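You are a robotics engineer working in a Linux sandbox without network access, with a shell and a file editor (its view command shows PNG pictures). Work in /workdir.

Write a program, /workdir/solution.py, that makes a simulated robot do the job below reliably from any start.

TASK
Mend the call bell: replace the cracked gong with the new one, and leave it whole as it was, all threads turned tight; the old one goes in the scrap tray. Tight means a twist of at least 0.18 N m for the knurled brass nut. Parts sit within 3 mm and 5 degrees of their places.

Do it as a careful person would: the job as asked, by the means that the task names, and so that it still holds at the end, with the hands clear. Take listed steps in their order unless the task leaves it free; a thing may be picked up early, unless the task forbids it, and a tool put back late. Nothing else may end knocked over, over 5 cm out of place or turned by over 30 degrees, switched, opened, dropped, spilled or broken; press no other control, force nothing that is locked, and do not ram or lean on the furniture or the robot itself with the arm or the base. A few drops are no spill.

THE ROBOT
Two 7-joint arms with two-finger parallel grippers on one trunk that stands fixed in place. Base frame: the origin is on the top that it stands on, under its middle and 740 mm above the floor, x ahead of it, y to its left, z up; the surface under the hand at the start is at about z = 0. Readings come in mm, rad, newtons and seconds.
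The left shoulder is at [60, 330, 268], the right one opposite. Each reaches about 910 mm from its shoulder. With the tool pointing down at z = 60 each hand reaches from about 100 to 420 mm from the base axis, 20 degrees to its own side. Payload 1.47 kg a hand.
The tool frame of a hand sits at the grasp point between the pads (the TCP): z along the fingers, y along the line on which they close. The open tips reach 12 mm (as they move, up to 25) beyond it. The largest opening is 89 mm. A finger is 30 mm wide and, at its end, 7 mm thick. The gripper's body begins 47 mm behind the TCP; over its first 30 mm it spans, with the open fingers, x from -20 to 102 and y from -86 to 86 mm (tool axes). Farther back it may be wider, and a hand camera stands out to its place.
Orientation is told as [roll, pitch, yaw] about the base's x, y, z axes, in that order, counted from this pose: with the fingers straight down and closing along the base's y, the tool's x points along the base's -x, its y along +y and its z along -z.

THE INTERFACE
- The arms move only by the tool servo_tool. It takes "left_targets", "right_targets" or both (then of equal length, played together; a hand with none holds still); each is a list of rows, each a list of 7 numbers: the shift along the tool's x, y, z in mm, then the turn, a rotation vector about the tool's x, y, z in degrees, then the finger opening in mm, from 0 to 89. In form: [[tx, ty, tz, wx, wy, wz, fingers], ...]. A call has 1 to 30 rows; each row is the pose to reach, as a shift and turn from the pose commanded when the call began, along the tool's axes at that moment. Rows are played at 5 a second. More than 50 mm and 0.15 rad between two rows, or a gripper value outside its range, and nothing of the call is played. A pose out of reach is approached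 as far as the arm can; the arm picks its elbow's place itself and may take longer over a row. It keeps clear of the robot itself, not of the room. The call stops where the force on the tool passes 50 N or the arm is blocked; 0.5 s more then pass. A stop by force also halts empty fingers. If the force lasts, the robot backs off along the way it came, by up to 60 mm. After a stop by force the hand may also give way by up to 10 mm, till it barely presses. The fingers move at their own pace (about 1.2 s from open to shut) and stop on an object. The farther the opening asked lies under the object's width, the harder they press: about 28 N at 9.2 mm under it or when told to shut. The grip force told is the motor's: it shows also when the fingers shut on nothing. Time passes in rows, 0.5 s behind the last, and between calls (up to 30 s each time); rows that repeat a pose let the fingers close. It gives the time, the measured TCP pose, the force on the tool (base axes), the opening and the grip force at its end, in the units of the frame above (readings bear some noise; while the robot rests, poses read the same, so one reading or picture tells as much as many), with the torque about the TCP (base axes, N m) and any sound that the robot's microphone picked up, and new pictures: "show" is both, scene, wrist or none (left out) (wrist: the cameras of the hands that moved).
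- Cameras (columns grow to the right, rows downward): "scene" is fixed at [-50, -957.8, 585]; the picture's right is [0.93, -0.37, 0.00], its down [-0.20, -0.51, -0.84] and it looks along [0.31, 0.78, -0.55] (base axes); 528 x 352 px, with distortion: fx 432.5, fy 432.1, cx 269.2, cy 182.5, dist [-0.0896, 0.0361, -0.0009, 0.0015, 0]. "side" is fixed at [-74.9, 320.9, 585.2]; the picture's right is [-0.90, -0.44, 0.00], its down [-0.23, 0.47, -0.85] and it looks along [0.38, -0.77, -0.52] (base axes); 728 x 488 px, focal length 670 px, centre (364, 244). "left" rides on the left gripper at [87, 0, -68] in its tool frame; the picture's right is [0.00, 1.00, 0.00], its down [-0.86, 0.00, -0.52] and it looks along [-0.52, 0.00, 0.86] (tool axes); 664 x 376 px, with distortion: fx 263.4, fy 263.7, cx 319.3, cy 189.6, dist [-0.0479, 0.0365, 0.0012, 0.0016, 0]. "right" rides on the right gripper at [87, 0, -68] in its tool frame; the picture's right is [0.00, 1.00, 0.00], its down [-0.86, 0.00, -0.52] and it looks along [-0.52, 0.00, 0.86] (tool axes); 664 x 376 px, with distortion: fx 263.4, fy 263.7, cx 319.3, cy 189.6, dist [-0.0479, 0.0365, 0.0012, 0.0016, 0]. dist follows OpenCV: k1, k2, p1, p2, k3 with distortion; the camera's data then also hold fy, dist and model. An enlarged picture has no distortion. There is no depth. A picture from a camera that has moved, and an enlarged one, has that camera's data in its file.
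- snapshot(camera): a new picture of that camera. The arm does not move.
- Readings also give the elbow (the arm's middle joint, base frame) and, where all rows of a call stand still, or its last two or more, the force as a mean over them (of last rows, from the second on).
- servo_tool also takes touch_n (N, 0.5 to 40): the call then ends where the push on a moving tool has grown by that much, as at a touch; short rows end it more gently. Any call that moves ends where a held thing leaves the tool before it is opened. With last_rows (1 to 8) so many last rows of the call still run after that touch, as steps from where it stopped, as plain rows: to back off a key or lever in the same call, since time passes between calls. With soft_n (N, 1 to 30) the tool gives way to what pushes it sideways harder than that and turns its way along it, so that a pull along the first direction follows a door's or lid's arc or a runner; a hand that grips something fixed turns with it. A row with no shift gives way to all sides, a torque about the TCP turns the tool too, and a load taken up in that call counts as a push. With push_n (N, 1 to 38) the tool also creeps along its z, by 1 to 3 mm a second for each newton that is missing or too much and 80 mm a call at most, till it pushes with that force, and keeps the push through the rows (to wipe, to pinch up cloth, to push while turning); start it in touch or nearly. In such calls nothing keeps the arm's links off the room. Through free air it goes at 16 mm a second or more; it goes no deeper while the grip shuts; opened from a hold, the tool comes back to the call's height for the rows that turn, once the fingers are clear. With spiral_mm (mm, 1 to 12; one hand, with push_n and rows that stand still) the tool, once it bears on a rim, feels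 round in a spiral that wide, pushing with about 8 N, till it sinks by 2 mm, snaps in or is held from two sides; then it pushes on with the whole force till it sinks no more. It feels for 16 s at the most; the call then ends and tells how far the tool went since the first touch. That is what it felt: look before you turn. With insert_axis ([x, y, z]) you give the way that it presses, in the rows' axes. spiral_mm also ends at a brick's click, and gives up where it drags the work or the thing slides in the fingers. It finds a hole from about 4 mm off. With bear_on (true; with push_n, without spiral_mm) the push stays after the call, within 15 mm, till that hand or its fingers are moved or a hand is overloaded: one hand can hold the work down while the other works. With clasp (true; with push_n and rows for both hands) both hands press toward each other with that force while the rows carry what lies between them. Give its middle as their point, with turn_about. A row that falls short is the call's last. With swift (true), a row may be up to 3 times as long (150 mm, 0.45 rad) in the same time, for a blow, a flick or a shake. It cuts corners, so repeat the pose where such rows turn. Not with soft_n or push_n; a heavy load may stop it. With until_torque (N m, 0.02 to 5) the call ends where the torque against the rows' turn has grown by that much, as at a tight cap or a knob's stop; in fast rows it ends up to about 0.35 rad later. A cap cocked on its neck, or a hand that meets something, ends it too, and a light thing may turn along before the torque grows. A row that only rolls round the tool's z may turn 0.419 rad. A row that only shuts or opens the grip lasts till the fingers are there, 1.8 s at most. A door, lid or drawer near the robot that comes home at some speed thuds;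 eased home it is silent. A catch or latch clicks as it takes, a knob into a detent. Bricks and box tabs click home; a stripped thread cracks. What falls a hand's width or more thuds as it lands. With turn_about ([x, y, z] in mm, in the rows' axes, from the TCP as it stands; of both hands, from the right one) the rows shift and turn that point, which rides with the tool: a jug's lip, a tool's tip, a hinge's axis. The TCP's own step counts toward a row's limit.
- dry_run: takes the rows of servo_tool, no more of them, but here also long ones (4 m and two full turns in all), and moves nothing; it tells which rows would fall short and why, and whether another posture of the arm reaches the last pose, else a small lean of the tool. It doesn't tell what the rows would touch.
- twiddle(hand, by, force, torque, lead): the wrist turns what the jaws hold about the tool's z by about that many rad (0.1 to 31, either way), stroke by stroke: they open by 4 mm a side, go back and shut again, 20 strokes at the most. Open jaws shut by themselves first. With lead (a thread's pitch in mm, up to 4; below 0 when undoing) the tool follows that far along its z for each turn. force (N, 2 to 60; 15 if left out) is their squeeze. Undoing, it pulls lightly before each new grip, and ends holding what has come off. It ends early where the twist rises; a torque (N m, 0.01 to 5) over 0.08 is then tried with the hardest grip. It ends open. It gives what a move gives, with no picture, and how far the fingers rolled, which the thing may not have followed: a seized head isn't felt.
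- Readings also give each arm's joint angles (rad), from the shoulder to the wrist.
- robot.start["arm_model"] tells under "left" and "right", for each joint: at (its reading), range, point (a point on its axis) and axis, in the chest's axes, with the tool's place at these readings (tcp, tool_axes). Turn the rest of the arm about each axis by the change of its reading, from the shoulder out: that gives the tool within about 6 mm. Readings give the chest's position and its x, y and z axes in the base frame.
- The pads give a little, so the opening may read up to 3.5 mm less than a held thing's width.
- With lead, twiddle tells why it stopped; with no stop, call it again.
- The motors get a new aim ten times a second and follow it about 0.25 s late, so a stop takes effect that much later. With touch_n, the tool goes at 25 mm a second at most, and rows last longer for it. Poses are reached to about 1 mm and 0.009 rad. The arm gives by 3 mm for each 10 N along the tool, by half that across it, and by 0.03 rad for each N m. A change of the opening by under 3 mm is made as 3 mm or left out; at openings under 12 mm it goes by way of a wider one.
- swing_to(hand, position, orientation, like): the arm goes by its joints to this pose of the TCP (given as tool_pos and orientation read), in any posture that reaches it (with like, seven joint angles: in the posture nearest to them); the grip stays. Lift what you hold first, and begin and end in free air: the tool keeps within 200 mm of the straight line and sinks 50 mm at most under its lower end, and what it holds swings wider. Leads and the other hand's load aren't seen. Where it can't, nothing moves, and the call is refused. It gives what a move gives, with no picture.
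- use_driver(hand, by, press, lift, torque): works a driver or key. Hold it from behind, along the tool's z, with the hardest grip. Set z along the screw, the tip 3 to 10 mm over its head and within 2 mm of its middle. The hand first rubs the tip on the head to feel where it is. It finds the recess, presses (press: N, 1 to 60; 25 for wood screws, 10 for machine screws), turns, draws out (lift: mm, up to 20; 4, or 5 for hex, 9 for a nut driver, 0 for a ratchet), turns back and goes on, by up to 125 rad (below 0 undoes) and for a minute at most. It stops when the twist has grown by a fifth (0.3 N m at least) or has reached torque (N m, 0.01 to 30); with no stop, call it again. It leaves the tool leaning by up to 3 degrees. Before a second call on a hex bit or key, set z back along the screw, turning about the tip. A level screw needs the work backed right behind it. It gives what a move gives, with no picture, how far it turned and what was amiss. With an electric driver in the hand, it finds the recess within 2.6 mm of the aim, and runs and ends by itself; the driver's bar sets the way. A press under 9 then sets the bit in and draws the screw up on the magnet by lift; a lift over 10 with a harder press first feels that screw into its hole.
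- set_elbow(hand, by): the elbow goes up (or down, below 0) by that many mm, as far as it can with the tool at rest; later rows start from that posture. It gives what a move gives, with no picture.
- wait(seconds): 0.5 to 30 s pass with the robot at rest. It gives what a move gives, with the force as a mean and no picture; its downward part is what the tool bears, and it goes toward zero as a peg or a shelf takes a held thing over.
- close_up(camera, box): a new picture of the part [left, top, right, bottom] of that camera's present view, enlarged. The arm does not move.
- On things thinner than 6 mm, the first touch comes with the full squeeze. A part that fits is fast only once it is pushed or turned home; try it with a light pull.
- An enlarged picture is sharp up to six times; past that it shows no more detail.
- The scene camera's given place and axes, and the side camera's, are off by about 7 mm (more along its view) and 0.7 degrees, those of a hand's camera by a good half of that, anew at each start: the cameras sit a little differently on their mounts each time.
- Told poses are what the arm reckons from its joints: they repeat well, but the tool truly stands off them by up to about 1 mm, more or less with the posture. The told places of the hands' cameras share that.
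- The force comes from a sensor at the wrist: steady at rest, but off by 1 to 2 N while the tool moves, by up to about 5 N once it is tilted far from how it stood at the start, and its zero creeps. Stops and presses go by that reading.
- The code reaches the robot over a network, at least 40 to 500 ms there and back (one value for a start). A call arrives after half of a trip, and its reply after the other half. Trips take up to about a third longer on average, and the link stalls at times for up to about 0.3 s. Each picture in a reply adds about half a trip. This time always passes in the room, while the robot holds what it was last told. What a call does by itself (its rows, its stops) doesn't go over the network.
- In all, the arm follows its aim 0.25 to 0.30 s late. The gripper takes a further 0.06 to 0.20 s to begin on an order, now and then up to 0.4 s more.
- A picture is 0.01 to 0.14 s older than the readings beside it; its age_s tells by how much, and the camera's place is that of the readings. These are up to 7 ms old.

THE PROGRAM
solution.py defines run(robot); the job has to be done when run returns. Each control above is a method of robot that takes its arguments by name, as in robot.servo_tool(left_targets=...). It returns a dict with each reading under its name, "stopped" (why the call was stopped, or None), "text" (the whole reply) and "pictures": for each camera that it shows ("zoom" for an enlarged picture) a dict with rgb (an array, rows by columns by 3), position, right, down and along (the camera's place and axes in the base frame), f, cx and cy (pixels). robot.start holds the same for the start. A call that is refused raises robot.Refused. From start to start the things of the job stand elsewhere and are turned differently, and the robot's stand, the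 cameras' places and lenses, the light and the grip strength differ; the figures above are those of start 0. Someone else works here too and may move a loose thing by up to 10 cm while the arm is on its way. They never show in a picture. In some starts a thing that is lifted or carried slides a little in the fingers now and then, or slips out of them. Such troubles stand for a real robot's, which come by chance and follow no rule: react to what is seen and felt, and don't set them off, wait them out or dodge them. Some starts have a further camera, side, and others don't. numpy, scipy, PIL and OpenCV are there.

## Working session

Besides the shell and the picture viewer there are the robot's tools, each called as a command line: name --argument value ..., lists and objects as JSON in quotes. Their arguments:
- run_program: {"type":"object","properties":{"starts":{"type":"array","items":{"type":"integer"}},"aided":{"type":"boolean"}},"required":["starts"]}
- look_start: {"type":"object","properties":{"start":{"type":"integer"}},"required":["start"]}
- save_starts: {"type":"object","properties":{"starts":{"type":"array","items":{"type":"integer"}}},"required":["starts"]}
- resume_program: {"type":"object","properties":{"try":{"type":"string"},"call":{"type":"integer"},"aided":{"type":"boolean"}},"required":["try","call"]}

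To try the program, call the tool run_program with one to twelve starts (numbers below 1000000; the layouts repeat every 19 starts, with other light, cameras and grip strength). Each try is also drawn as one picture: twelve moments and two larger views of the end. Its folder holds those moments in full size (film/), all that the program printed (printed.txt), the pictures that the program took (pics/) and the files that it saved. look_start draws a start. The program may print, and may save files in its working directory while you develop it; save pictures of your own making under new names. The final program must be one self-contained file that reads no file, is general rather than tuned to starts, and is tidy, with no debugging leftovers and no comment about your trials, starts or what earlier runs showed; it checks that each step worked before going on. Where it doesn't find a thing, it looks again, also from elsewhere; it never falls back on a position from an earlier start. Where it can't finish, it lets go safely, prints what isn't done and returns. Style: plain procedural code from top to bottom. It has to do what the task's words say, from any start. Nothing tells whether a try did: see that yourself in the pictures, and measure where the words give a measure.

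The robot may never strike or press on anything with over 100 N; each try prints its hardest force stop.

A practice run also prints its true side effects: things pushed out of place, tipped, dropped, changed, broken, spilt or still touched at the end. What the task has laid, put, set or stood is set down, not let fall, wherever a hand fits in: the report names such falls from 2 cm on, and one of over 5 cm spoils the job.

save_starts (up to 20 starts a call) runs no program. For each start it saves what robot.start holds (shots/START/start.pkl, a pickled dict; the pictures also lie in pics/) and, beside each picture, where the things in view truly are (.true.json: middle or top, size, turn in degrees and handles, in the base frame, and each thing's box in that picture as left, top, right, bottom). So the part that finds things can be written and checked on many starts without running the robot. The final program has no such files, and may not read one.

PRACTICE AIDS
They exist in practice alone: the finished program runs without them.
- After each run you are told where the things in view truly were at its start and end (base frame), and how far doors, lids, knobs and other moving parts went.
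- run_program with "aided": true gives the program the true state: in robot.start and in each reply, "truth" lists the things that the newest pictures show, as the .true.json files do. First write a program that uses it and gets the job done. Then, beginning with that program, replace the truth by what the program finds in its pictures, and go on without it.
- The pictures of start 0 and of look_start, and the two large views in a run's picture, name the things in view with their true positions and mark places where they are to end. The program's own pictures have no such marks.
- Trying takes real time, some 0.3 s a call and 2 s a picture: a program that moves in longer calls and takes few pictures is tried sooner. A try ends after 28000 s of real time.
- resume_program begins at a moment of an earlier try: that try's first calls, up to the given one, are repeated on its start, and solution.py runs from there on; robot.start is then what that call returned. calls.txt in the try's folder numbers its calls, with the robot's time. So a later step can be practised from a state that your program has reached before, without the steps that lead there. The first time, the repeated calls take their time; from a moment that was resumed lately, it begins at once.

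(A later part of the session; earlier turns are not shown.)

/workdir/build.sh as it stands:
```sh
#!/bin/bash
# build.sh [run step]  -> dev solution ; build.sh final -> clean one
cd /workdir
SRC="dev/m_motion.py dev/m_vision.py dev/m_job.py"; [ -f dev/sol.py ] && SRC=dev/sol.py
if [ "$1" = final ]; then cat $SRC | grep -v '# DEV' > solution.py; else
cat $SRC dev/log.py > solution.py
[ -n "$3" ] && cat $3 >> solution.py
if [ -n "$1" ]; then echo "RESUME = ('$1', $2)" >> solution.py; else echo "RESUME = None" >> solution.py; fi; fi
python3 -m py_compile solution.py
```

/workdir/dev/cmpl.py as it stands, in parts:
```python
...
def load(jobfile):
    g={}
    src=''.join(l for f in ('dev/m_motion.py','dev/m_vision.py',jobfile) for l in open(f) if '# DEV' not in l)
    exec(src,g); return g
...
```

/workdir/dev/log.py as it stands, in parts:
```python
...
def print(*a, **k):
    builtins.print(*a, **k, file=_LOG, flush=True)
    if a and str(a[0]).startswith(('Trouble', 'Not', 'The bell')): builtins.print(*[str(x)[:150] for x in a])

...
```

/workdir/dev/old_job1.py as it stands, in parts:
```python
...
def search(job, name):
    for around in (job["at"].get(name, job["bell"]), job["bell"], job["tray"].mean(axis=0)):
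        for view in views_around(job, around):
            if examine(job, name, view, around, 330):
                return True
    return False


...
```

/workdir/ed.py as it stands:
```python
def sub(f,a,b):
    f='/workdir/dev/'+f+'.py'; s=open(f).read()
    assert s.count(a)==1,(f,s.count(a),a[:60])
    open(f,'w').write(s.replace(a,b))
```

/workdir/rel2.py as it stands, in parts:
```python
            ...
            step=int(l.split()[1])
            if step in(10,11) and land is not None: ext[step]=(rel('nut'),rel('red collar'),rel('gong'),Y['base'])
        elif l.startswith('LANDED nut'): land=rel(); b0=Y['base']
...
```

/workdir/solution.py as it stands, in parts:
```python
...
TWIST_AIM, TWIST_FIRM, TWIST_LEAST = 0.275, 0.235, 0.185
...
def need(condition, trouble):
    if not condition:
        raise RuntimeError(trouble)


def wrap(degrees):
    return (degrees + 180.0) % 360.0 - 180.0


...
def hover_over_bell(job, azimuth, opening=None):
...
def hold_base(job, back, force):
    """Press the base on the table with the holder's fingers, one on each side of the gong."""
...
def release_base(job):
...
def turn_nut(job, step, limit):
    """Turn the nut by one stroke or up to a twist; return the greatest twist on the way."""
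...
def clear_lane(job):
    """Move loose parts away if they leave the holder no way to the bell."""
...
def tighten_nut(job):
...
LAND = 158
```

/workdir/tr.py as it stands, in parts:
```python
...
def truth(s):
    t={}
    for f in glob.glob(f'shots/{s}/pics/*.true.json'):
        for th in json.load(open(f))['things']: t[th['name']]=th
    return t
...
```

```bash
cd /workdir; grep -v "close_up\|BELL\|LANE\| sw " runs/063_start118/log.txt | cut -c1-170 | sed 's/ se r / /; s/red collar/col/' | sed -n '8,100p'
```

```text
   #271 se l t806 275.0 -298.9 43.5 -99.3 67.4 F -0.1 0.0 0.3 Tz 0.0 w 66.0 g 0 | 
   #272 se l t809 274.8 -299.6 35.2 -99.4 66.8 F 0.3 -0.1 0.6 Tz 0.0 w 66.0 g 0 | stopped in row 12 (left hand): touch
   #273 se l t811 274.9 -299.8 35.1 -99.5 66.9 F -0.4 1.5 3.7 Tz -0.01 w 66.3 g 1 | 
   #274 se l t812 274.9 -299.8 34.9 -99.5 67.2 F -0.3 3.1 8.0 Tz -0.05 w 66.3 g 1 | 
   #275 se l t814 275.2 -299.9 34.8 -99.6 67.5 F -1.0 3.0 10.6 Tz -0.03 w 66.8 g 2 | 
   #276 se l t815 275.2 -300.0 34.7 -99.6 67.6 F -0.4 3.8 13.4 Tz -0.09 w 66.8 g 3 | 
   #277 se l t817 275.3 -299.9 34.7 -99.7 67.7 F -0.3 2.0 12.5 Tz -0.07 w 66.8 g 3 | 
   #278 t819 268.5 -331.5 130.6 -99.5 0.0 F 0.4 -0.8 0.5 Tz -0.01 w 41.1 g 0 | 
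   #280 t821 269.9 -329.7 130.0 -81.3 -0.1 F 0.3 -0.6 0.4 Tz -0.01 w 41.1 g 0 | 
   #281 t824 268.8 -331.0 84.5 -81.3 -0.1 F 0.6 -0.5 0.4 Tz -0.02 w 41.1 g 0 | 
   #283 t826 269.5 -330.7 83.7 -81.4 0.0 F 3.4 -0.5 0.3 Tz -0.02 w 24.7 g 28 | 
   #284 t828 269.4 -330.4 83.7 -83.9 0.0 F 1.4 -0.3 0.4 Tz 0.18 w 24.7 g 28 | 
      TRUE nut [269, -330, 61] y60 t0
   #285 t830 269.5 -330.5 83.7 -86.9 0.1 F 1.5 -0.7 0.3 Tz 0.32 w 25.2 g 28 | 
      TRUE nut [269, -331, 61] y60 t0; base [269, -331, 40] y-101 t0
   #286 t831 269.5 -330.5 83.7 -87.5 0.1 F 0.4 -0.8 0.7 Tz -0.02 w 41.1 g 0 | 
   #287 t832 268.3 -331.2 84.1 -81.5 0.0 F 0.6 -0.7 0.5 Tz -0.01 w 41.1 g 0 | 
   #288 t834 270.2 -330.5 83.9 -81.1 -0.1 F 0.5 -0.8 0.4 Tz -0.02 w 41.1 g 0 | 
   #290 t835 268.7 -331.1 84.1 -81.6 0.0 F 0.4 -0.8 0.3 Tz -0.01 w 41.1 g 0 | 
   #291 t836 269.1 -330.0 82.8 -81.6 0.0 F 0.4 -0.8 0.5 Tz -0.01 w 41.1 g 0 | 
   #292 t838 269.4 -330.1 84.0 -81.1 0.0 F 0.3 -0.8 0.4 Tz -0.02 w 41.1 g 0 | 
   #293 t840 269.7 -330.1 84.1 -81.1 -0.1 F 1.1 2.7 0.6 Tz -0.11 w 25.2 g 28 | 
   #294 t841 269.7 -330.4 84.2 -83.9 -0.1 F 1.1 -0.6 0.5 Tz 0.14 w 24.7 g 28 | 
   #295 t843 269.7 -330.2 84.2 -86.7 -0.1 F -0.3 -0.8 0.7 Tz 0.25 w 24.7 g 28 | 
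      TRUE gong [270, -330, 34] y-51 t0
   #296 t844 269.7 -330.4 84.2 -89.5 -0.2 F 2.4 2.7 0.4 Tz 0.23 w 25.2 g 28 | 
      TRUE col [270, -330, 51] y-10 t0; nut [269, -331, 61] y59 t0
   #297 t846 269.7 -330.3 84.1 -92.9 -0.2 F -0.7 -1.1 1.2 Tz 0.25 w 25.5 g 28 | 
      TRUE col [270, -331, 51] y-10 t0
   #298 t847 269.7 -330.2 84.1 -95.6 -0.2 F 0.5 -1.1 1.1 Tz 0.14 w 25.5 g 28 | 
      TRUE nut [269, -331, 61] y58 t0
   #299 t849 269.6 -330.5 84.1 -98.5 -0.3 F 1.7 1.0 0.4 Tz 0.14 w 25.5 g 28 | 
      TRUE col [270, -331, 51] y-11 t0
   #300 t850 269.8 -330.5 84.1 -101.8 0.1 F -0.3 -0.9 0.6 Tz 0.2 w 26.0 g 28 | 
   #301 t852 269.8 -330.4 84.0 -104.8 0.1 F -0.4 -1.4 1.2 Tz 0.13 w 26.0 g 28 | 
      TRUE nut [269, -331, 61] y57 t0
   #302 t854 269.9 -330.2 84.0 -108.1 0.1 F -0.3 -0.5 1.6 Tz 0.05 w 26.0 g 28 | 
   #303 t855 269.8 -330.6 84.0 -110.9 -0.1 F 1.5 2.3 0.4 Tz 0.09 w 25.5 g 28 | 
   #304 t857 269.5 -330.8 84.2 -114.0 -0.1 F 1.5 -0.8 0.5 Tz 0.01 w 25.5 g 28 | 
   #305 t858 269.6 -330.5 84.2 -117.2 -0.1 F 1.6 -0.1 0.2 Tz -0.01 w 25.2 g 28 | 
   #306 t860 269.6 -330.6 84.2 -117.3 -0.1 F 0.2 -0.7 0.3 Tz -0.02 w 41.1 g 0 | 
   #307 t862 269.0 -330.5 84.6 -81.3 -0.1 F 0.4 -0.7 0.6 Tz -0.02 w 41.1 g 0 | 
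   #308 t863 269.0 -330.5 83.7 -81.4 -0.1 F 0.5 -0.6 0.4 Tz -0.02 w 41.1 g 0 | 
   #310 t866 269.5 -330.5 83.9 -81.5 -0.1 F 2.0 -0.2 1.0 Tz -0.04 w 25.2 g 28 | 
   #311 t867 269.5 -330.5 83.9 -84.3 0.0 F 2.7 1.3 0.5 Tz 0.01 w 24.7 g 28 | 
   #312 t869 269.4 -330.3 83.9 -86.6 -0.1 F 2.9 2.8 0.6 Tz 0.14 w 24.7 g 28 | 
   #313 t870 269.2 -330.7 83.8 -89.9 0.2 F 4.5 -0.8 0.5 Tz 0.13 w 24.7 g 28 | 
      TRUE gong [270, -331, 34] y-52 t0; col [269, -331, 51] y-12 t0; base [269, -331, 40] y-102 t0
   #314 t872 269.2 -330.7 83.8 -93.0 0.2 F 3.9 -3.2 0.5 Tz 0.19 w 24.7 g 28 | 
      TRUE nut [269, -331, 61] y54 t0
   #315 t873 269.2 -330.7 83.8 -95.7 0.2 F 0.8 -0.6 0.8 Tz 0.23 w 25.2 g 29 | 
      TRUE gong [270, -331, 34] y-53 t0; col [269, -331, 51] y-13 t0; nut [269, -331, 61] y51 t0
   #316 t875 269.2 -330.4 83.8 -98.6 0.2 F 1.1 0.0 0.7 Tz 0.27 w 25.2 g 28 | 
      TRUE nut [269, -331, 61] y50 t0
   #317 t876 269.3 -330.4 83.9 -99.2 0.2 F 0.3 -0.8 0.4 Tz -0.02 w 41.1 g 0 | 
   #318 t878 268.9 -330.8 83.5 -81.5 -0.0 F 0.3 -0.6 0.5 Tz -0.02 w 41.1 g 0 | 
   #319 t880 268.9 -330.9 83.7 -81.5 -0.1 F 0.4 -0.8 0.3 Tz -0.01 w 41.1 g 0 | 
   #321 t881 268.5 -331.7 83.7 -81.5 0.3 F 0.6 -0.5 0.8 Tz -0.01 w 41.1 g 0 | 
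   #322 t883 269.1 -331.7 84.0 -81.5 0.3 F 3.3 -0.4 0.5 Tz -0.02 w 26.0 g 28 | 
   #323 t884 269.2 -331.4 84.0 -84.0 0.0 F 1.3 0.8 0.4 Tz 0.09 w 25.5 g 28 | 
   #324 t886 269.2 -331.3 84.0 -87.2 0.0 F 0.9 -0.2 0.5 Tz 0.06 w 25.5 g 28 | 
   #325 t887 269.2 -331.3 84.0 -90.2 0.0 F 0.8 -0.2 0.6 Tz -0.02 w 25.2 g 28 | 
   #326 t889 269.3 -331.0 83.9 -93.3 0.0 F 0.4 -0.1 0.5 Tz 0.1 w 24.7 g 28 | 
   #327 t890 269.2 -331.2 83.9 -95.7 0.0 F -0.1 -0.7 1.0 Tz 0.2 w 24.7 g 27 | 
      TRUE col [269, -331, 51] y-14 t0
   #328 t892 269.2 -331.0 83.9 -99.0 0.0 F 0.7 -0.2 0.6 Tz 0.25 w 25.2 g 28 | 
      TRUE nut [269, -331, 61] y49 t0
   #329 t894 269.1 -331.3 83.9 -101.7 -0.1 F 0.2 -1.7 0.5 Tz 0.22 w 25.2 g 28 | 
      TRUE gong [270, -331, 34] y-54 t0; col [269, -331, 51] y-15 t0; nut [269, -331, 61] y48 t0
   #330 t895 269.2 -331.2 83.9 -105.0 -0.1 F 0.7 -0.6 0.6 Tz 0.24 w 25.5 g 28 | 
   #331 t897 269.2 -330.9 83.8 -107.8 -0.1 F 1.1 0.5 0.7 Tz 0.24 w 25.5 g 28 | 
      TRUE nut [269, -331, 61] y47 t0
   #332 t898 269.1 -331.2 83.8 -111.0 0.0 F 0.8 0.4 0.7 Tz 0.2 w 26.0 g 28 | 
      TRUE col [269, -331, 51] y-16 t0
   #333 t900 269.1 -331.2 83.8 -114.0 0.0 F 1.0 -0.4 0.5 Tz 0.17 w 26.0 g 28 | 
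   #334 t901 269.2 -331.0 83.8 -117.1 -0.0 F 0.6 0.0 0.8 Tz 0.15 w 26.0 g 28 | 
   #335 t903 268.7 -331.9 84.1 -117.1 -0.0 F 0.6 -0.5 1.1 Tz -0.01 w 40.8 g 0 | 
   #336 t905 268.7 -331.3 83.9 -81.7 -0.1 F 0.5 -0.4 0.8 Tz -0.02 w 40.8 g 0 | 
   #337 t907 269.6 -331.7 84.0 -81.7 -0.1 F 0.5 -0.4 0.7 Tz -0.02 w 40.8 g 0 | 
   #339 t908 268.5 -331.3 84.1 -81.0 0.2 F 0.6 -0.3 0.6 Tz -0.02 w 40.8 g 0 | 
   #340 t910 269.0 -331.3 83.2 -81.0 0.3 F 2.0 -0.3 0.8 Tz -0.02 w 26.0 g 27 | 
   #341 t912 269.0 -331.1 83.2 -83.8 0.1 F 2.2 3.0 0.7 Tz 0.12 w 26.0 g 28 | 
      TRUE gong [269, -331, 34] y-54 t0
   #342 t913 269.0 -331.4 83.2 -86.6 0.1 F 2.6 2.4 0.5 Tz 0.1 w 25.5 g 28 | 
      TRUE nut [269, -331, 61] y46 t0
   #343 t915 269.0 -331.3 83.2 -89.7 0.1 F 1.3 0.4 0.9 Tz 0.04 w 25.5 g 28 | 
   #344 t916 269.0 -331.2 83.1 -92.8 0.1 F 1.0 0.1 0.7 Tz -0.01 w 25.2 g 28 | 
   #345 t918 269.0 -331.3 83.2 -95.9 -0.0 F 0.6 -0.7 0.8 Tz 0.06 w 24.7 g 28 | 
   #346 t919 269.0 -331.2 83.2 -98.5 -0.0 F 1.3 2.7 0.7 Tz 0.17 w 24.7 g 28 | 
      TRUE gong [269, -331, 34] y-55 t0
   #347 t921 269.1 -331.3 83.1 -101.5 0.0 F 1.5 -1.6 0.6 Tz 0.24 w 25.2 g 28 | 
      TRUE col [269, -331, 51] y-17 t0; nut [269, -332, 61] y46 t0; base [269, -332, 40] y-102 t0
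   #348 t922 269.0 -331.4 83.1 -104.6 -0.1 F 1.4 2.5 0.8 Tz 0.22 w 25.2 g 28 | 
```

```bash
cd /workdir && for r in 049_start118 049_start121; do sed -n '/^STEP 4/,/^TWIST/p' runs/$r/log.txt | grep TRUE | cut -c1-170; echo; done; python3 - <<'EOF'
import json
j=json.load(open('/workdir/shots/324/pics/000_scene.true.json'))
T=j['things'] if isinstance(j,dict) else j
for t in T[:3]: print(t)
EOF
```

```text
      TRUE nut [270, -331, 61] y-86 t0
      TRUE nut [270, -331, 61] y-82 t0
      TRUE nut [270, -331, 61] y-78 t0
      TRUE nut [270, -331, 61] y-74 t0
      TRUE red collar [270, -331, 52] y-90 t0; nut [270, -331, 61] y-70 t0
      TRUE nut [270, -331, 61] y-66 t0
      TRUE red collar [270, -331, 52] y-89 t0; nut [270, -331, 61] y-62 t0
      TRUE nut [270, -331, 61] y-58 t0
      TRUE nut [270, -331, 61] y-54 t0

      TRUE nut [318, -331, 61] y-87 t0
      TRUE nut [318, -331, 61] y-82 t0
      TRUE nut [318, -331, 61] y-78 t0
      TRUE nut [318, -332, 61] y-74 t0; cracked gong [318, -332, 34] y-90 t0; base [318, -332, 40] y-90 t0
      TRUE red collar [318, -332, 52] y-90 t0; nut [318, -332, 61] y-70 t0
      TRUE nut [318, -332, 61] y-66 t0
      TRUE nut [318, -332, 61] y-62 t0
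      TRUE nut [318, -332, 61] y-58 t0; cracked gong [319, -332, 34] y-90 t0
      TRUE nut [318, -332, 61] y-54 t0

{'name': 'gong', 'centre': [264.0, -218.0, 13.0], 'size': [58.0, 58.0, 26.0], 'yaw': -156.0, 'tilt': 0, 'foot_top_z': [0.0, 26.0], 'box': [162, 153, 187, 175]}
{'name': 'red collar', 'centre': [270.0, -430.0, 51.0], 'size': [22.0, 21.0, 9.0], 'yaw': -90.0, 'tilt': 0, 'foot_top_z': [47.0, 56.0]}
{'name': 'knurled brass nut', 'centre': [270.0, -430.0, 61.0], 'size': [26.0, 25.0, 10.0], 'yaw': -90.0, 'tilt': 0, 'foot_top_z': [56.0, 66.0], 'box': [234, 192, 247, 202]}
```

```bash
cd /workdir && cat > rel4.py <<'EOF'
import re,sys
f,land,steps=sys.argv[1],int(sys.argv[2]),[int(a) for a in sys.argv[3:]]
Y={};Z={}; step=-1; out=[]; T=0
def rel(k): return (Y[k]-Y['base']+180)%360-180
for l in open(f'runs/{f}/log.txt'):
    if 'TRUE' in l:
        for part in l.split('TRUE')[1].split(';'):
            m=re.match(r'\s*(.*?) \[([^\]]*)\] y(-?\d+)',part); Y[m[1]]=int(m[3]); Z[m[1]]=int(m[2].split(',')[2])
        if step in steps and all(k in Y for k in('nut','base','red collar')):
            s=f"{(rel('nut')-land+180)%360-180}:T{round(100*T)},c{rel('red collar')},z{Z['red collar']}"
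            out.append(s)
    elif l.startswith('STEP'): step=int(l.split()[1])
    elif ' se ' in l or ' tw ' in l: T=float(re.search(r'Tz (\S+)',l)[1])
print(f,*out[:int(40)])
EOF
python3 rel4.py 062_start118 158 11; python3 rel4.py 049_start118 158 9 10; python3 rel4.py 049_start121 -22 9 10; python3 rel4.py 049_start120 -11 9 10;  python3 rel4.py 057_start229 136 9 10; python3 rel4.py 030_start71 -11 9 10; for s in 114 115 117 119 120 122 124 128; do python3 rel4.py 049_start$s 0 4 | tr ' ' '\n' | grep -B1 -m1 z52 | tr '\n' ' '; echo; done
```

```text
062_start118 6:T-21,c93,z51 9:T-17,c93,z51 12:T-15,c93,z51 15:T-4,c94,z51 18:T-1,c94,z52 21:T-4,c94,z52 24:T-3,c94,z52 28:T-5,c94,z52 31:T-5,c94,z52 34:T-4,c94,z52 37:T-3,c94,z52 40:T-3,c94,z52 43:T-5,c94,z52 46:T-4,c94,z52 49:T-3,c94,z52 52:T-3,c94,z52 55:T-3,c94,z52 58:T-3,c94,z52 61:T-3,c94,z52 64:T-3,c94,z52 67:T-4,c94,z52 70:T-3,c94,z52 73:T-2,c94,z52 76:T-1,c94,z52 73:T-1,c94,z52 71:T-2,c94,z52 67:T0,c94,z52 64:T-1,c94,z52 61:T-2,c94,z52 58:T1,c94,z52 55:T-3,c94,z52 52:T0,c94,z52 49:T0,c94,z52 47:T-3,c94,z52 43:T0,c94,z52 41:T-1,c94,z52 38:T1,c94,z52 35:T0,c94,z52 32:T-2,c94,z52 29:T0,c94,z52
049_start118 1:T0,c94,z52 1:T0,c94,z52 1:T0,c94,z52 0:T0,c94,z52 131:T-1,c94,z52 -39:T0,c93,z52 10:T-1,c94,z51 7:T30,c93,z51 6:T23,c93,z51 4:T36,c93,z51 4:T-1,c92,z51
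049_start121 -1:T-1,c-13,z52 -1:T-1,c-13,z52 -1:T-1,c-13,z52 -1:T-1,c-13,z52 0:T-1,c-13,z52 95:T-2,c-13,z52 -84:T-1,c-13,z52 7:T-1,c-13,z51 4:T5,c-13,z51 1:T11,c-13,z51 -2:T13,c-14,z51 -5:T21,c-14,z51 -6:T22,c-15,z51 -8:T29,c-15,z51 -8:T-1,c-15,z51 -9:T6,c-15,z51 -8:T-1,c-15,z51 -9:T19,c-16,z51 -10:T26,c-16,z51 -10:T24,c-17,z51 -11:T23,c-17,z51 -11:T18,c-18,z51 -12:T15,c-18,z51
049_start120 0:T-2,c-10,z52 0:T-2,c-10,z52 0:T-1,c-10,z52 0:T-1,c-10,z52 0:T-1,c-10,z52 0:T-1,c-10,z52 100:T-2,c-10,z52 -78:T-1,c-9,z52 7:T-2,c-10,z51 4:T5,c-10,z51 1:T12,c-11,z51 0:T5,c-11,z51 -2:T15,c-12,z51 -4:T17,c-12,z51 -6:T23,c-13,z51 -6:T26,c-12,z51 -7:T24,c-13,z51 -8:T22,c-13,z51 -9:T19,c-14,z51 -9:T8,c-14,z51 -10:T20,c-14,z51 -10:T28,c-15,z51
057_start229 -1:T1,c-7,z52 -1:T0,c-7,z52 -1:T0,c-7,z52 -1:T0,c-7,z52 -1:T0,c-7,z52 0:T-2,c-7,z52 -96:T0,c-8,z52 67:T-1,c-7,z52 6:T-1,c-7,z51 6:T-13,c-7,z51 6:T-1,c-7,z51 4:T5,c-7,z51 2:T7,c-8,z51 0:T12,c-8,z51 -3:T14,c-8,z51 -4:T18,c-9,z51 -7:T25,c-9,z51 -8:T21,c-10,z51 -8:T25,c-10,z51 -9:T21,c-11,z51 -9:T19,c-11,z51 -10:T20,c-11,z51 -10:T17,c-12,z51 -11:T11,c-12,z51 -11:T22,c-12,z51 -12:T18,c-13,z51 -11:T25,c-12,z51 -11:T-2,c-13,z51
030_start71 6:T1,c-40,z52 6:T0,c-40,z52 6:T1,c-40,z52 6:T1,c-40,z52 6:T1,c-40,z52 6:T2,c-40,z52 0:T1,c-40,z52 -114:T0,c-40,z52 75:T2,c-40,z52 12:T2,c-40,z51 12:T2,c-40,z51 11:T6,c-41,z51 8:T9,c-41,z51 6:T11,c-41,z51 4:T16,c-42,z51 2:T18,c-42,z51 1:T26,c-42,z51 -1:T26,c-42,z51 -2:T28,c-43,z51 -2:T24,c-43,z51 -3:T26,c-44,z51 -4:T24,c-44,z51 -4:T0,c-44,z51 -4:T12,c-45,z51 -4:T8,c-45,z51 -4:T7,c-45,z51 -5:T26,c-45,z51 -5:T26,c-45,z51 -5:T21,c-45,z51 -6:T24,c-46,z51
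18:T-2,c0,z51 22:T0,c0,z52 
16:T-1,c0,z51 20:T0,c0,z52 
17:T-2,c1,z51 21:T-1,c1,z52 
16:T-3,c0,z51 20:T-3,c0,z52 
16:T-3,c0,z51 20:T-3,c0,z52 
17:T-1,c0,z51 21:T-1,c0,z52 
15:T-3,c0,z51 19:T-3,c0,z52 
18:T0,c0,z51 22:T-2,c0,z52 
```

```bash
cd /workdir && cat > dev/xu.py <<'EOF'

def experiment(job, index):
    robot, hand = job["robot"], job["worker"]
    hold_base(job, 20, 13)
    hover_over_bell(job, job["azimuth"], 41)
    def rel():
        return int(wrap(robot.truth['knurled brass nut'][1] - robot.truth['black bell base'][1] - LAND))
    out = [rel()]
    for _ in range(COUNT):
        t = turn_nut(job, 3, 0.45)
        out.append(f'{rel()}:{round(100 * t)}')
    builtins.print(*out)
    release_base(job)
    raise SystemExit
EOF
grep "STEP 10" runs/049_start118/log.txt runs/049_start119/log.txt runs/035_start85/log.txt; ./build.sh runs/049_start118 10 dev/xu.py && echo "LAND, COUNT = 158, 24" >> solution.py
```

```text
runs/049_start118/log.txt:STEP 10 tighten_nut after call 225
runs/049_start119/log.txt:STEP 10 tighten_nut after call 223
runs/035_start85/log.txt:STEP 10 tighten_nut after call 225
```

resume_program --try "049_start118" --call 225 --aided true

```text
start 118: the program ran to its end; ended at 1428 s after 459 calls; force stops 0; side effects: none; picture: runs/064_start118/film.png
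truly, at the start (base frame, mm): gong middle [340.0, -224.0, 13.0], turned -38.0 degrees; red collar middle [270.0, -330.0, 51.0], turned -90.0 degrees; knurled brass nut middle [270.0, -330.0, 61.0], turned -90.0 degrees; cream plunger cap middle [270.0, -330.0, 77.0], turned -90.0 degrees; cracked gong middle [270.0, -330.0, 34.0], turned -90.0 degrees; scrap top [286.0, -509.0, 4.0], turned -121.0 degrees; call bell leaflet middle [514.0, -418.0, 133.0], turned -91.0 degrees; brown cover frame middle [300.0, 45.0, 5.0], turned -3.0 degrees; scrap tray middle [286.0, -509.0, 15.0], turned -121.0 degrees; green fuse carrier middle [390.0, 200.0, 11.0], turned -91.0 degrees; red lens middle [310.0, 175.0, 6.0], turned -90.0 degrees; black bell base middle [270.0, -330.0, 40.0], turned -90.0 degrees
truly, at the end (base frame, mm): gong middle [262.0, -343.0, 34.0], turned -88.0 degrees; red collar middle [262.0, -343.0, 51.0], turned -55.0 degrees; knurled brass nut middle [262.0, -343.0, 61.0], turned -1.0 degrees; cream plunger cap middle [347.0, -395.0, 7.0], turned -71.0 degrees; cracked gong middle [283.0, -508.0, 17.0], turned -67.0 degrees; scrap top [286.0, -509.0, 4.0], turned -121.0 degrees; black bell base middle [262.0, -343.0, 40.0], turned -130.0 degrees; scrap tray middle [286.0, -509.0, 15.0], turned -121.0 degrees; call bell leaflet middle [514.0, -418.0, 133.0], turned -91.0 degrees; brown fan knob middle [195.0, 175.0, 7.0], turned -92.0 degrees; brown cover frame middle [300.0, 45.0, 5.0], turned -3.0 degrees; green fuse carrier middle [390.0, 200.0, 11.0], turned -91.0 degrees
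10 -8:26 -11:28 -13:32 -15:27 -16:28 -17:32 -18:34 -19:34 -20:32 -20:30 -22:32 -22:30 -23:29 -24:31 -24:33 -25:43 -26:30 -26:39 -27:31 -27:32 -28:32 -28:33 -28:31 -29:30
```

```bash
cd /workdir && grep -ci "heard\|crack[^e]" runs/064_start118/log.txt; cat > /tmp/e.py <<'EOF'
from ed import sub
sub('m_job', '''def tighten_nut(job):
    clear_lane(job)
''', '''def tighten_nut(job):
    """Tighten in several whole strokes: the parts under the nut may bind before it is home."""
    clear_lane(job)
''')
sub('m_job', '''    twists = []
    while len(twists) < 7 and sum(twist > TWIST_FIRM for twist in twists) < 2:
        twists.append(turn_nut(job, 3, TWIST_AIM))
    release_base(job)
    need(sorted(twists)[-2] > TWIST_LEAST, "the nut is not tight")
''', '''    twists = [turn_nut(job, 3, TWIST_MOST) for _ in range(TIGHTENING_STROKES)]
    release_base(job)
    twist = np.median(twists[-3:])
    need(twist > TWIST_LEAST, "the nut is not tight")
    print(f"The nut is tightened with {twist:.2f} N m.")
''')
sub('m_motion', '''TWIST_AIM, TWIST_FIRM, TWIST_LEAST = 0.275, 0.235, 0.185
''', '''TWIST_LEAST, TWIST_MOST = 0.19, 0.4
TIGHTENING_STROKES = 6
''')
EOF
PYTHONPATH=. python3 /tmp/e.py && sed -i "s/('Trouble', 'Not', 'The bell')/('Trouble', 'Not', 'The ')/" dev/log.py && ./build.sh && grep -n "TWIST_" solution.py; cat > rel5.py <<'EOF'
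import re,sys,glob
for f in sorted(sum([glob.glob(f'runs/{r}_start*/log.txt') for r in sys.argv[1:]],[])):
    Y={}; step=-1; land=None; out=[]
    def rel(): return (Y['nut']-Y['base']-(land or 0)+180)%360-180
    for l in open(f):
        if 'TRUE' in l:
            for part in l.split('TRUE')[1].split(';'):
                m=re.match(r'\s*(.*?) \[[^\]]*\] y(-?\d+)',part); Y[m[1]]=int(m[2])
        elif l.startswith('STEP'):
            step=int(l.split()[1])
            if step==10: out.append(f'stop {rel()} |')
        elif l.startswith('LANDED nut'): land=0; land=rel()
        elif step==10 and l.startswith('TWIST'): out.append(f'{rel()}:{l.split()[1]}')
    print(f.split('/')[1],*out,'| end',rel(),'base',Y['base'])
EOF
```

```text
0
54:TWIST_LEAST, TWIST_MOST = 0.19, 0.4
1373:    twists = [turn_nut(job, 3, TWIST_MOST) for _ in range(TIGHTENING_STROKES)]
1376:    need(twist > TWIST_LEAST, "the nut is not tight")
```

run_program --starts '[335,336,337,338,339,340,341,85,119,63]' --aided true

```text
start 335: the program ran to its end; ended at 988 s after 408 calls; force stops 0; side effects: none; picture: runs/065_start335/film.png
truly, at the start (base frame, mm): gong middle [388.0, -194.0, 13.0], turned -47.0 degrees; red collar middle [320.0, -380.0, 51.0], turned -90.0 degrees; knurled brass nut middle [320.0, -380.0, 61.0], turned -90.0 degrees; cream plunger cap middle [320.0, -380.0, 77.0], turned -90.0 degrees; cracked gong middle [320.0, -380.0, 34.0], turned -90.0 degrees; scrap top [273.0, -526.0, 4.0], turned -107.0 degrees; scrap tray middle [273.0, -526.0, 15.0], turned -107.0 degrees; black bell base middle [320.0, -380.0, 40.0], turned -90.0 degrees; brown cover frame middle [350.0, -5.0, 5.0], turned -3.0 degrees; call bell leaflet middle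 [608.0, -372.0, 133.0], turned -91.0 degrees; green fuse carrier middle [440.0, 150.0, 11.0], turned -91.0 degrees; red lens middle [360.0, 125.0, 6.0], turned -90.0 degrees
truly, at the end (base frame, mm): gong middle [320.0, -381.0, 34.0], turned -60.0 degrees; red collar middle [321.0, -382.0, 51.0], turned -97.0 degrees; knurled brass nut middle [320.0, -382.0, 61.0], turned 30.0 degrees; cream plunger cap middle [320.0, -382.0, 77.0], turned -105.0 degrees; cracked gong middle [273.0, -527.0, 17.0], turned -53.0 degrees; scrap top [273.0, -526.0, 4.0], turned -107.0 degrees; black bell base middle [320.0, -382.0, 40.0], turned -98.0 degrees; brown fan knob middle [245.0, 125.0, 7.0], turned -92.0 degrees; red lens middle [360.0, 125.0, 6.0], turned -90.0 degrees; scrap tray middle [273.0, -526.0, 15.0], turned -107.0 degrees; green fuse carrier middle [440.0, 150.0, 11.0], turned -91.0 degrees; brown cover frame middle [350.0, -5.0, 5.0], turned -3.0 degrees; call bell leaflet middle [608.0, -372.0, 133.0], turned -91.0 degrees
The nut is tightened with 0.31 N m.
The bell is mended and the cracked gong is in the scrap tray.

start 336: the program ran to its end; ended at 1185 s after 452 calls; force stops 0; side effects: none; picture: runs/065_start336/film.png
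truly, at the start (base frame, mm): gong middle [247.0, -246.0, 13.0], turned 15.0 degrees; red collar middle [270.0, -380.0, 51.0], turned -90.0 degrees; knurled brass nut middle [270.0, -380.0, 61.0], turned -90.0 degrees; cream plunger cap middle [270.0, -380.0, 77.0], turned -90.0 degrees; cracked gong middle [270.0, -380.0, 34.0], turned -90.0 degrees; scrap top [253.0, -584.0, 4.0], turned -89.0 degrees; scrap tray middle [253.0, -584.0, 15.0], turned -89.0 degrees; brown cover frame middle [300.0, -5.0, 5.0], turned -3.0 degrees; green fuse carrier middle [390.0, 150.0, 11.0], turned -91.0 degrees; red lens middle [310.0, 125.0, 6.0], turned -90.0 degrees; brown fan knob middle [195.0, 125.0, 7.0], turned -92.0 degrees
truly, at the end (base frame, mm): gong middle [271.0, -381.0, 34.0], turned 8.0 degrees; red collar middle [271.0, -381.0, 51.0], turned -81.0 degrees; knurled brass nut middle [270.0, -381.0, 61.0], turned -132.0 degrees; cream plunger cap middle [270.0, -381.0, 77.0], turned -90.0 degrees; cracked gong middle [252.0, -586.0, 17.0], turned -113.0 degrees; scrap top [253.0, -584.0, 4.0], turned -89.0 degrees; black bell base middle [270.0, -381.0, 40.0], turned -95.0 degrees; brown fan knob middle [195.0, 125.0, 7.0], turned -92.0 degrees; red lens middle [310.0, 125.0, 6.0], turned -90.0 degrees; green fuse carrier middle [390.0, 150.0, 11.0], turned -91.0 degrees; call bell leaflet middle [541.0, -492.0, 133.0], turned -83.0 degrees; brown cover frame middle [300.0, -5.0, 5.0], turned -3.0 degrees; scrap tray middle [253.0, -584.0, 15.0], turned -89.0 degrees
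Trouble: the cracked gong slipped out of the fingers.
Trouble: the new gong slipped out of the fingers.
The nut is tightened with 0.31 N m.
The bell is mended and the cracked gong is in the scrap tray.

start 337: the program ran to its end; ended at 969 s after 406 calls; force stops 0; side effects: none; picture: runs/065_start337/film.png
truly, at the start (base frame, mm): gong middle [250.0, 252.0, 13.0], turned 164.0 degrees; knurled brass nut middle [220.0, 120.0, 61.0], turned -90.0 degrees; cream plunger cap middle [220.0, 120.0, 77.0], turned -90.0 degrees; cracked gong middle [220.0, 120.0, 34.0], turned -90.0 degrees; scrap top [162.0, -45.0, 4.0], turned -121.0 degrees; call bell leaflet middle [487.0, 113.0, 133.0], turned -86.0 degrees; green fuse carrier middle [340.0, 650.0, 11.0], turned -91.0 degrees; brown cover frame middle [250.0, 495.0, 5.0], turned -3.0 degrees; red lens middle [260.0, 625.0, 6.0], turned -90.0 degrees; black bell base middle [220.0, 120.0, 40.0], turned -90.0 degrees; scrap tray middle [162.0, -45.0, 15.0], turned -121.0 degrees; switch board leaflet middle [519.0, 850.0, 133.0], turned -90.0 degrees
truly, at the end (base frame, mm): gong middle [220.0, 121.0, 34.0], turned 154.0 degrees; red collar middle [220.0, 121.0, 51.0], turned -128.0 degrees; knurled brass nut middle [220.0, 121.0, 61.0], turned -52.0 degrees; cream plunger cap middle [220.0, 121.0, 77.0], turned -96.0 degrees; cracked gong middle [161.0, -46.0, 17.0], turned -127.0 degrees; scrap top [162.0, -45.0, 4.0], turned -121.0 degrees; black bell base middle [220.0, 121.0, 40.0], turned -93.0 degrees; call bell leaflet middle [487.0, 113.0, 133.0], turned -86.0 degrees; scrap tray middle [162.0, -45.0, 15.0], turned -121.0 degrees
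The nut is tightened with 0.32 N m.
The bell is mended and the cracked gong is in the scrap tray.

start 338: the program ran to its end; ended at 982 s after 418 calls; force stops 0; side effects: none; picture: runs/065_start338/film.png
truly, at the start (base frame, mm): gong middle [343.0, -238.0, 13.0], turned 98.0 degrees; red collar middle [270.0, -380.0, 51.0], turned -90.0 degrees; knurled brass nut middle [270.0, -380.0, 61.0], turned -90.0 degrees; cream plunger cap middle [270.0, -380.0, 77.0], turned -90.0 degrees; cracked gong middle [270.0, -380.0, 34.0], turned -90.0 degrees; scrap top [306.0, -521.0, 4.0], turned -96.0 degrees; brown cover frame middle [300.0, -5.0, 5.0], turned -3.0 degrees; red lens middle [310.0, 125.0, 6.0], turned -90.0 degrees; green fuse carrier middle [390.0, 150.0, 11.0], turned -91.0 degrees; brown fan knob middle [195.0, 125.0, 7.0], turned -92.0 degrees; call bell leaflet middle [538.0, -386.0, 133.0], turned -94.0 degrees; scrap tray middle [306.0, -521.0, 15.0], turned -96.0 degrees; black bell base middle [270.0, -380.0, 40.0], turned -90.0 degrees
truly, at the end (base frame, mm): gong middle [269.0, -381.0, 34.0], turned 88.0 degrees; red collar middle [268.0, -381.0, 51.0], turned -134.0 degrees; knurled brass nut middle [268.0, -381.0, 61.0], turned 42.0 degrees; cream plunger cap middle [268.0, -381.0, 77.0], turned -75.0 degrees; cracked gong middle [307.0, -522.0, 17.0], turned -50.0 degrees; scrap top [306.0, -521.0, 4.0], turned -96.0 degrees; black bell base middle [268.0, -381.0, 40.0], turned -94.0 degrees; brown fan knob middle [195.0, 125.0, 7.0], turned -92.0 degrees; red lens middle [310.0, 125.0, 6.0], turned -90.0 degrees; call bell leaflet middle [538.0, -386.0, 133.0], turned -94.0 degrees; scrap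 tray middle [306.0, -521.0, 15.0], turned -96.0 degrees; green fuse carrier middle [390.0, 150.0, 11.0], turned -91.0 degrees; brown cover frame middle [300.0, -5.0, 5.0], turned -3.0 degrees
The nut is tightened with 0.32 N m.
The bell is mended and the cracked gong is in the scrap tray.

start 339: the program ran to its end; ended at 1190 s after 474 calls; force stops 0; side effects: none; picture: runs/065_start339/film.png
truly, at the start (base frame, mm): gong middle [238.0, 0.0, 13.0], turned -145.0 degrees; red collar middle [270.0, -230.0, 51.0], turned -90.0 degrees; knurled brass nut middle [270.0, -230.0, 61.0], turned -90.0 degrees; cream plunger cap middle [270.0, -230.0, 77.0], turned -90.0 degrees; cracked gong middle [270.0, -230.0, 34.0], turned -90.0 degrees; scrap top [319.0, -404.0, 4.0], turned -97.0 degrees; call bell leaflet middle [538.0, -282.0, 133.0], turned -92.0 degrees; scrap tray middle [319.0, -404.0, 15.0], turned -97.0 degrees; black bell base middle [270.0, -230.0, 40.0], turned -90.0 degrees; brown cover frame middle [300.0, 145.0, 5.0], turned -3.0 degrees; green fuse carrier middle [390.0, 300.0, 11.0], turned -91.0 degrees
truly, at the end (base frame, mm): gong middle [267.0, -234.0, 34.0], turned -150.0 degrees; red collar middle [268.0, -234.0, 51.0], turned -84.0 degrees; knurled brass nut middle [268.0, -234.0, 61.0], turned -6.0 degrees; cream plunger cap middle [268.0, -234.0, 77.0], turned -81.0 degrees; cracked gong middle [320.0, -407.0, 17.0], turned -38.0 degrees; scrap top [319.0, -404.0, 4.0], turned -97.0 degrees; black bell base middle [268.0, -234.0, 40.0], turned -87.0 degrees; red lens middle [310.0, 275.0, 6.0], turned -90.0 degrees; brown fan knob middle [195.0, 275.0, 7.0], turned -92.0 degrees; brown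 cover frame middle [300.0, 145.0, 5.0], turned -3.0 degrees; green fuse carrier middle [390.0, 300.0, 11.0], turned -91.0 degrees; call bell leaflet middle [538.0, -282.0, 133.0], turned -92.0 degrees; scrap tray middle [319.0, -404.0, 15.0], turned -97.0 degrees
Trouble: the nut slipped out of the fingers.
The nut is tightened with 0.31 N m.
The bell is mended and the cracked gong is in the scrap tray.

start 340: the program ran to its end; ended at 940 s after 412 calls; force stops 0; side effects: none; picture: runs/065_start340/film.png
truly, at the start (base frame, mm): gong middle [281.0, -172.0, 13.0], turned -79.0 degrees; knurled brass nut middle [320.0, -380.0, 61.0], turned -90.0 degrees; cream plunger cap middle [320.0, -380.0, 77.0], turned -90.0 degrees; cracked gong middle [320.0, -380.0, 34.0], turned -90.0 degrees; scrap top [291.0, -537.0, 4.0], turned -96.0 degrees; brown cover frame middle [350.0, -5.0, 5.0], turned -3.0 degrees; scrap tray middle [291.0, -537.0, 15.0], turned -96.0 degrees; call bell leaflet middle [588.0, -369.0, 133.0], turned -85.0 degrees; black bell base middle [320.0, -380.0, 40.0], turned -90.0 degrees; green fuse carrier middle [440.0, 150.0, 11.0], turned -91.0 degrees; red lens middle [360.0, 125.0, 6.0], turned -90.0 degrees; brown fan knob middle [245.0, 125.0, 7.0], turned -92.0 degrees
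truly, at the end (base frame, mm): gong middle [317.0, -382.0, 34.0], turned -85.0 degrees; red collar middle [317.0, -383.0, 51.0], turned -87.0 degrees; knurled brass nut middle [317.0, -382.0, 61.0], turned 38.0 degrees; cream plunger cap middle [317.0, -382.0, 77.0], turned -102.0 degrees; cracked gong middle [290.0, -538.0, 17.0], turned -138.0 degrees; scrap top [291.0, -537.0, 4.0], turned -96.0 degrees; black bell base middle [317.0, -382.0, 40.0], turned -90.0 degrees; brown fan knob middle [245.0, 125.0, 7.0], turned -92.0 degrees; red lens middle [360.0, 125.0, 6.0], turned -90.0 degrees; scrap tray middle [291.0, -537.0, 15.0], turned -96.0 degrees; call bell leaflet middle [588.0, -369.0, 133.0], turned -85.0 degrees; green fuse carrier middle [440.0, 150.0, 11.0], turned -91.0 degrees; brown cover frame middle [350.0, -5.0, 5.0], turned -3.0 degrees
The nut is tightened with 0.32 N m.
The bell is mended and the cracked gong is in the scrap tray.

start 341: the program ran to its end; ended at 938 s after 410 calls; force stops 0; side effects: none; picture: runs/065_start341/film.png
truly, at the start (base frame, mm): gong middle [217.0, -303.0, 13.0], turned -80.0 degrees; red collar middle [320.0, -280.0, 51.0], turned -90.0 degrees; knurled brass nut middle [320.0, -280.0, 61.0], turned -90.0 degrees; cream plunger cap middle [320.0, -280.0, 77.0], turned -90.0 degrees; cracked gong middle [320.0, -280.0, 34.0], turned -90.0 degrees; scrap top [324.0, -492.0, 4.0], turned -53.0 degrees; call bell leaflet middle [566.0, -349.0, 133.0], turned -93.0 degrees; scrap tray middle [324.0, -492.0, 15.0], turned -53.0 degrees; black bell base middle [320.0, -280.0, 40.0], turned -90.0 degrees; brown cover frame middle [350.0, 95.0, 5.0], turned -3.0 degrees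; red lens middle [360.0, 225.0, 6.0], turned -90.0 degrees; green fuse carrier middle [440.0, 250.0, 11.0], turned -91.0 degrees
truly, at the end (base frame, mm): gong middle [318.0, -284.0, 34.0], turned -69.0 degrees; red collar middle [317.0, -284.0, 51.0], turned -113.0 degrees; knurled brass nut middle [318.0, -285.0, 61.0], turned -128.0 degrees; cream plunger cap middle [318.0, -285.0, 77.0], turned -95.0 degrees; cracked gong middle [324.0, -491.0, 17.0], turned -103.0 degrees; scrap top [324.0, -492.0, 4.0], turned -53.0 degrees; black bell base middle [318.0, -285.0, 40.0], turned -99.0 degrees; brown fan knob middle [245.0, 225.0, 7.0], turned -92.0 degrees; brown cover frame middle [350.0, 95.0, 5.0], turned -3.0 degrees; red lens middle [360.0, 225.0, 6.0], turned -90.0 degrees; call bell leaflet middle [566.0, -349.0, 133.0], turned -93.0 degrees; scrap tray middle [324.0, -492.0, 15.0], turned -53.0 degrees; green fuse carrier middle [440.0, 250.0, 11.0], turned -91.0 degrees
The nut is tightened with 0.28 N m.
The bell is mended and the cracked gong is in the scrap tray.

start 85: the program ran to its end; ended at 965 s after 393 calls; force stops 0; side effects: none; picture: runs/065_start85/film.png
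truly, at the start (base frame, mm): gong middle [191.0, -35.0, 13.0], turned 101.0 degrees; red collar middle [270.0, -230.0, 51.0], turned -90.0 degrees; knurled brass nut middle [270.0, -230.0, 61.0], turned -90.0 degrees; cream plunger cap middle [270.0, -230.0, 77.0], turned -90.0 degrees; cracked gong middle [270.0, -230.0, 34.0], turned -90.0 degrees; scrap top [277.0, -385.0, 4.0], turned -101.0 degrees; call bell leaflet middle [498.0, -293.0, 133.0], turned -88.0 degrees; scrap tray middle [277.0, -385.0, 15.0], turned -101.0 degrees; brown cover frame middle [300.0, 145.0, 5.0], turned -3.0 degrees; black bell base middle [270.0, -230.0, 40.0], turned -90.0 degrees
truly, at the end (base frame, mm): gong middle [267.0, -234.0, 34.0], turned 82.0 degrees; red collar middle [266.0, -234.0, 51.0], turned -100.0 degrees; knurled brass nut middle [266.0, -235.0, 61.0], turned 34.0 degrees; cream plunger cap middle [266.0, -235.0, 77.0], turned -75.0 degrees; cracked gong middle [278.0, -387.0, 17.0], turned -51.0 degrees; scrap top [277.0, -385.0, 4.0], turned -101.0 degrees; black bell base middle [266.0, -235.0, 40.0], turned -103.0 degrees; call bell leaflet middle [498.0, -293.0, 133.0], turned -88.0 degrees; brown cover frame middle [300.0, 145.0, 5.0], turned -3.0 degrees; brown fan knob middle [195.0, 275.0, 7.0], turned -92.0 degrees; red lens middle [310.0, 275.0, 6.0], turned -90.0 degrees; scrap tray middle [277.0, -385.0, 15.0], turned -101.0 degrees; green fuse carrier middle [390.0, 300.0, 11.0], turned -91.0 degrees
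The nut is tightened with 0.34 N m.
The bell is mended and the cracked gong is in the scrap tray.

start 119: the program ran to its end; ended at 913 s after 385 calls; force stops 0; side effects: none; picture: runs/065_start119/film.png
truly, at the start (base frame, mm): gong middle [291.0, -246.0, 13.0], turned -110.0 degrees; red collar middle [270.0, -380.0, 51.0], turned -90.0 degrees; knurled brass nut middle [270.0, -380.0, 61.0], turned -90.0 degrees; cream plunger cap middle [270.0, -380.0, 77.0], turned -90.0 degrees; cracked gong middle [270.0, -380.0, 34.0], turned -90.0 degrees; scrap top [255.0, -590.0, 4.0], turned -80.0 degrees; brown cover frame middle [300.0, -5.0, 5.0], turned -3.0 degrees; scrap tray middle [255.0, -590.0, 15.0], turned -80.0 degrees; green fuse carrier middle [390.0, 150.0, 11.0], turned -91.0 degrees; call bell leaflet middle [529.0, -464.0, 133.0], turned -89.0 degrees; brown fan knob middle [195.0, 125.0, 7.0], turned -92.0 degrees
truly, at the end (base frame, mm): gong middle [268.0, -382.0, 34.0], turned -124.0 degrees; red collar middle [268.0, -382.0, 51.0], turned -99.0 degrees; knurled brass nut middle [267.0, -382.0, 61.0], turned 30.0 degrees; cream plunger cap middle [267.0, -382.0, 77.0], turned -62.0 degrees; cracked gong middle [255.0, -590.0, 17.0], turned -89.0 degrees; scrap top [255.0, -590.0, 4.0], turned -80.0 degrees; black bell base middle [267.0, -382.0, 40.0], turned -98.0 degrees; brown fan knob middle [195.0, 125.0, 7.0], turned -92.0 degrees; red lens middle [310.0, 125.0, 6.0], turned -90.0 degrees; call bell leaflet middle [529.0, -464.0, 133.0], turned -89.0 degrees; green fuse carrier middle [390.0, 150.0, 11.0], turned -91.0 degrees; brown cover frame middle [300.0, -5.0, 5.0], turned -3.0 degrees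; scrap tray middle [255.0, -590.0, 15.0], turned -80.0 degrees
The nut is tightened with 0.30 N m.
The bell is mended and the cracked gong is in the scrap tray.

start 63: the program ran to its end; ended at 975 s after 432 calls; force stops 0; side effects: none; picture: runs/065_start63/film.png
truly, at the start (base frame, mm): gong middle [248.0, -229.0, 13.0], turned 176.0 degrees; red collar middle [320.0, -330.0, 51.0], turned -90.0 degrees; knurled brass nut middle [320.0, -330.0, 61.0], turned -90.0 degrees; cream plunger cap middle [320.0, -330.0, 77.0], turned -90.0 degrees; cracked gong middle [320.0, -330.0, 34.0], turned -90.0 degrees; scrap top [263.0, -503.0, 4.0], turned -75.0 degrees; call bell leaflet middle [549.0, -452.0, 133.0], turned -90.0 degrees; scrap tray middle [263.0, -503.0, 15.0], turned -75.0 degrees; brown cover frame middle [350.0, 45.0, 5.0], turned -3.0 degrees; black bell base middle [320.0, -330.0, 40.0], turned -90.0 degrees; green fuse carrier middle [440.0, 200.0, 11.0], turned -91.0 degrees; red lens middle [360.0, 175.0, 6.0], turned -90.0 degrees; brown fan knob middle [245.0, 175.0, 7.0], turned -92.0 degrees
truly, at the end (base frame, mm): gong middle [320.0, -335.0, 34.0], turned 168.0 degrees; red collar middle [320.0, -334.0, 51.0], turned -101.0 degrees; knurled brass nut middle [319.0, -334.0, 61.0], turned -116.0 degrees; cream plunger cap middle [319.0, -334.0, 77.0], turned -102.0 degrees; cracked gong middle [262.0, -505.0, 17.0], turned -99.0 degrees; scrap top [263.0, -504.0, 4.0], turned -75.0 degrees; black bell base middle [319.0, -334.0, 40.0], turned -93.0 degrees; brown fan knob middle [245.0, 175.0, 7.0], turned -92.0 degrees; red lens middle [360.0, 175.0, 6.0], turned -90.0 degrees; scrap tray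 middle [263.0, -504.0, 15.0], turned -75.0 degrees; call bell leaflet middle [549.0, -452.0, 133.0], turned -90.0 degrees; brown cover frame middle [350.0, 45.0, 5.0], turned -3.0 degrees; green fuse carrier middle [440.0, 200.0, 11.0], turned -91.0 degrees
The nut is tightened with 0.30 N m.
The bell is mended and the cracked gong is in the scrap tray.
```

```bash
cd /workdir; python3 rel5.py 065; cat runs/065_start*/log.txt | grep -o "heard[^/]*" | sort | uniq -c
```

```text
065_start119 stop 10 | 0:0.35 -3:0.35 -5:0.34 -6:0.32 -7:0.3 -8:0.28 | end -8 base -98
065_start335 stop -1 | -8:0.27 -11:0.28 -12:0.31 -15:0.3 -16:0.31 -17:0.32 | end -17 base -98
065_start336 stop 6 | -5:0.22 -10:0.29 -13:0.29 -15:0.31 -17:0.29 -18:0.33 | end -18 base -95
065_start337 stop 6 | -9:0.3 -12:0.29 -14:0.28 -16:0.31 -18:0.36 -20:0.32 | end -19 base -93
065_start338 stop 9 | -4:0.25 -9:0.28 -12:0.32 -14:0.32 -16:0.3 -17:0.33 | end -17 base -94
065_start339 stop -3 | -9:0.29 -11:0.31 -13:0.3 -15:0.32 -16:0.29 -18:0.31 | end -18 base -87
065_start340 stop 6 | -10:0.27 -13:0.3 -15:0.32 -16:0.32 -18:0.32 -19:0.32 | end -19 base -90
065_start341 stop 5 | -7:0.27 -10:0.3 -13:0.25 -15:0.29 -17:0.26 -18:0.28 | end -18 base -99
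065_start63 stop -4 | -10:0.32 -12:0.29 -15:0.26 -16:0.29 -18:0.35 -19:0.3 | end -19 base -93
065_start85 stop 6 | -11:0.31 -13:0.31 -15:0.35 -17:0.34 -18:0.27 -19:0.4 | end -19 base -103
     10 heard: pop
     10 heard: snap
```

```bash
cd /workdir && ./build.sh final && cp solution.py bak/final_066.py && wc -l solution.py && grep -n "DEV\|dev_\|open(\|pickle\|truth\|print(" solution.py; awk 'length>110' solution.py | wc -l
```

```text
1452 solution.py
1363:    print(f"The nut is tightened with {twist:.2f} N m.")
1411:        print(f"Trouble: {trouble}.")
1449:            print("Not done: " + "; ".join(left[0] for left in steps[index:]) + ".")
1452:    print("The bell is mended and the cracked gong is in the scrap tray.")
0
```

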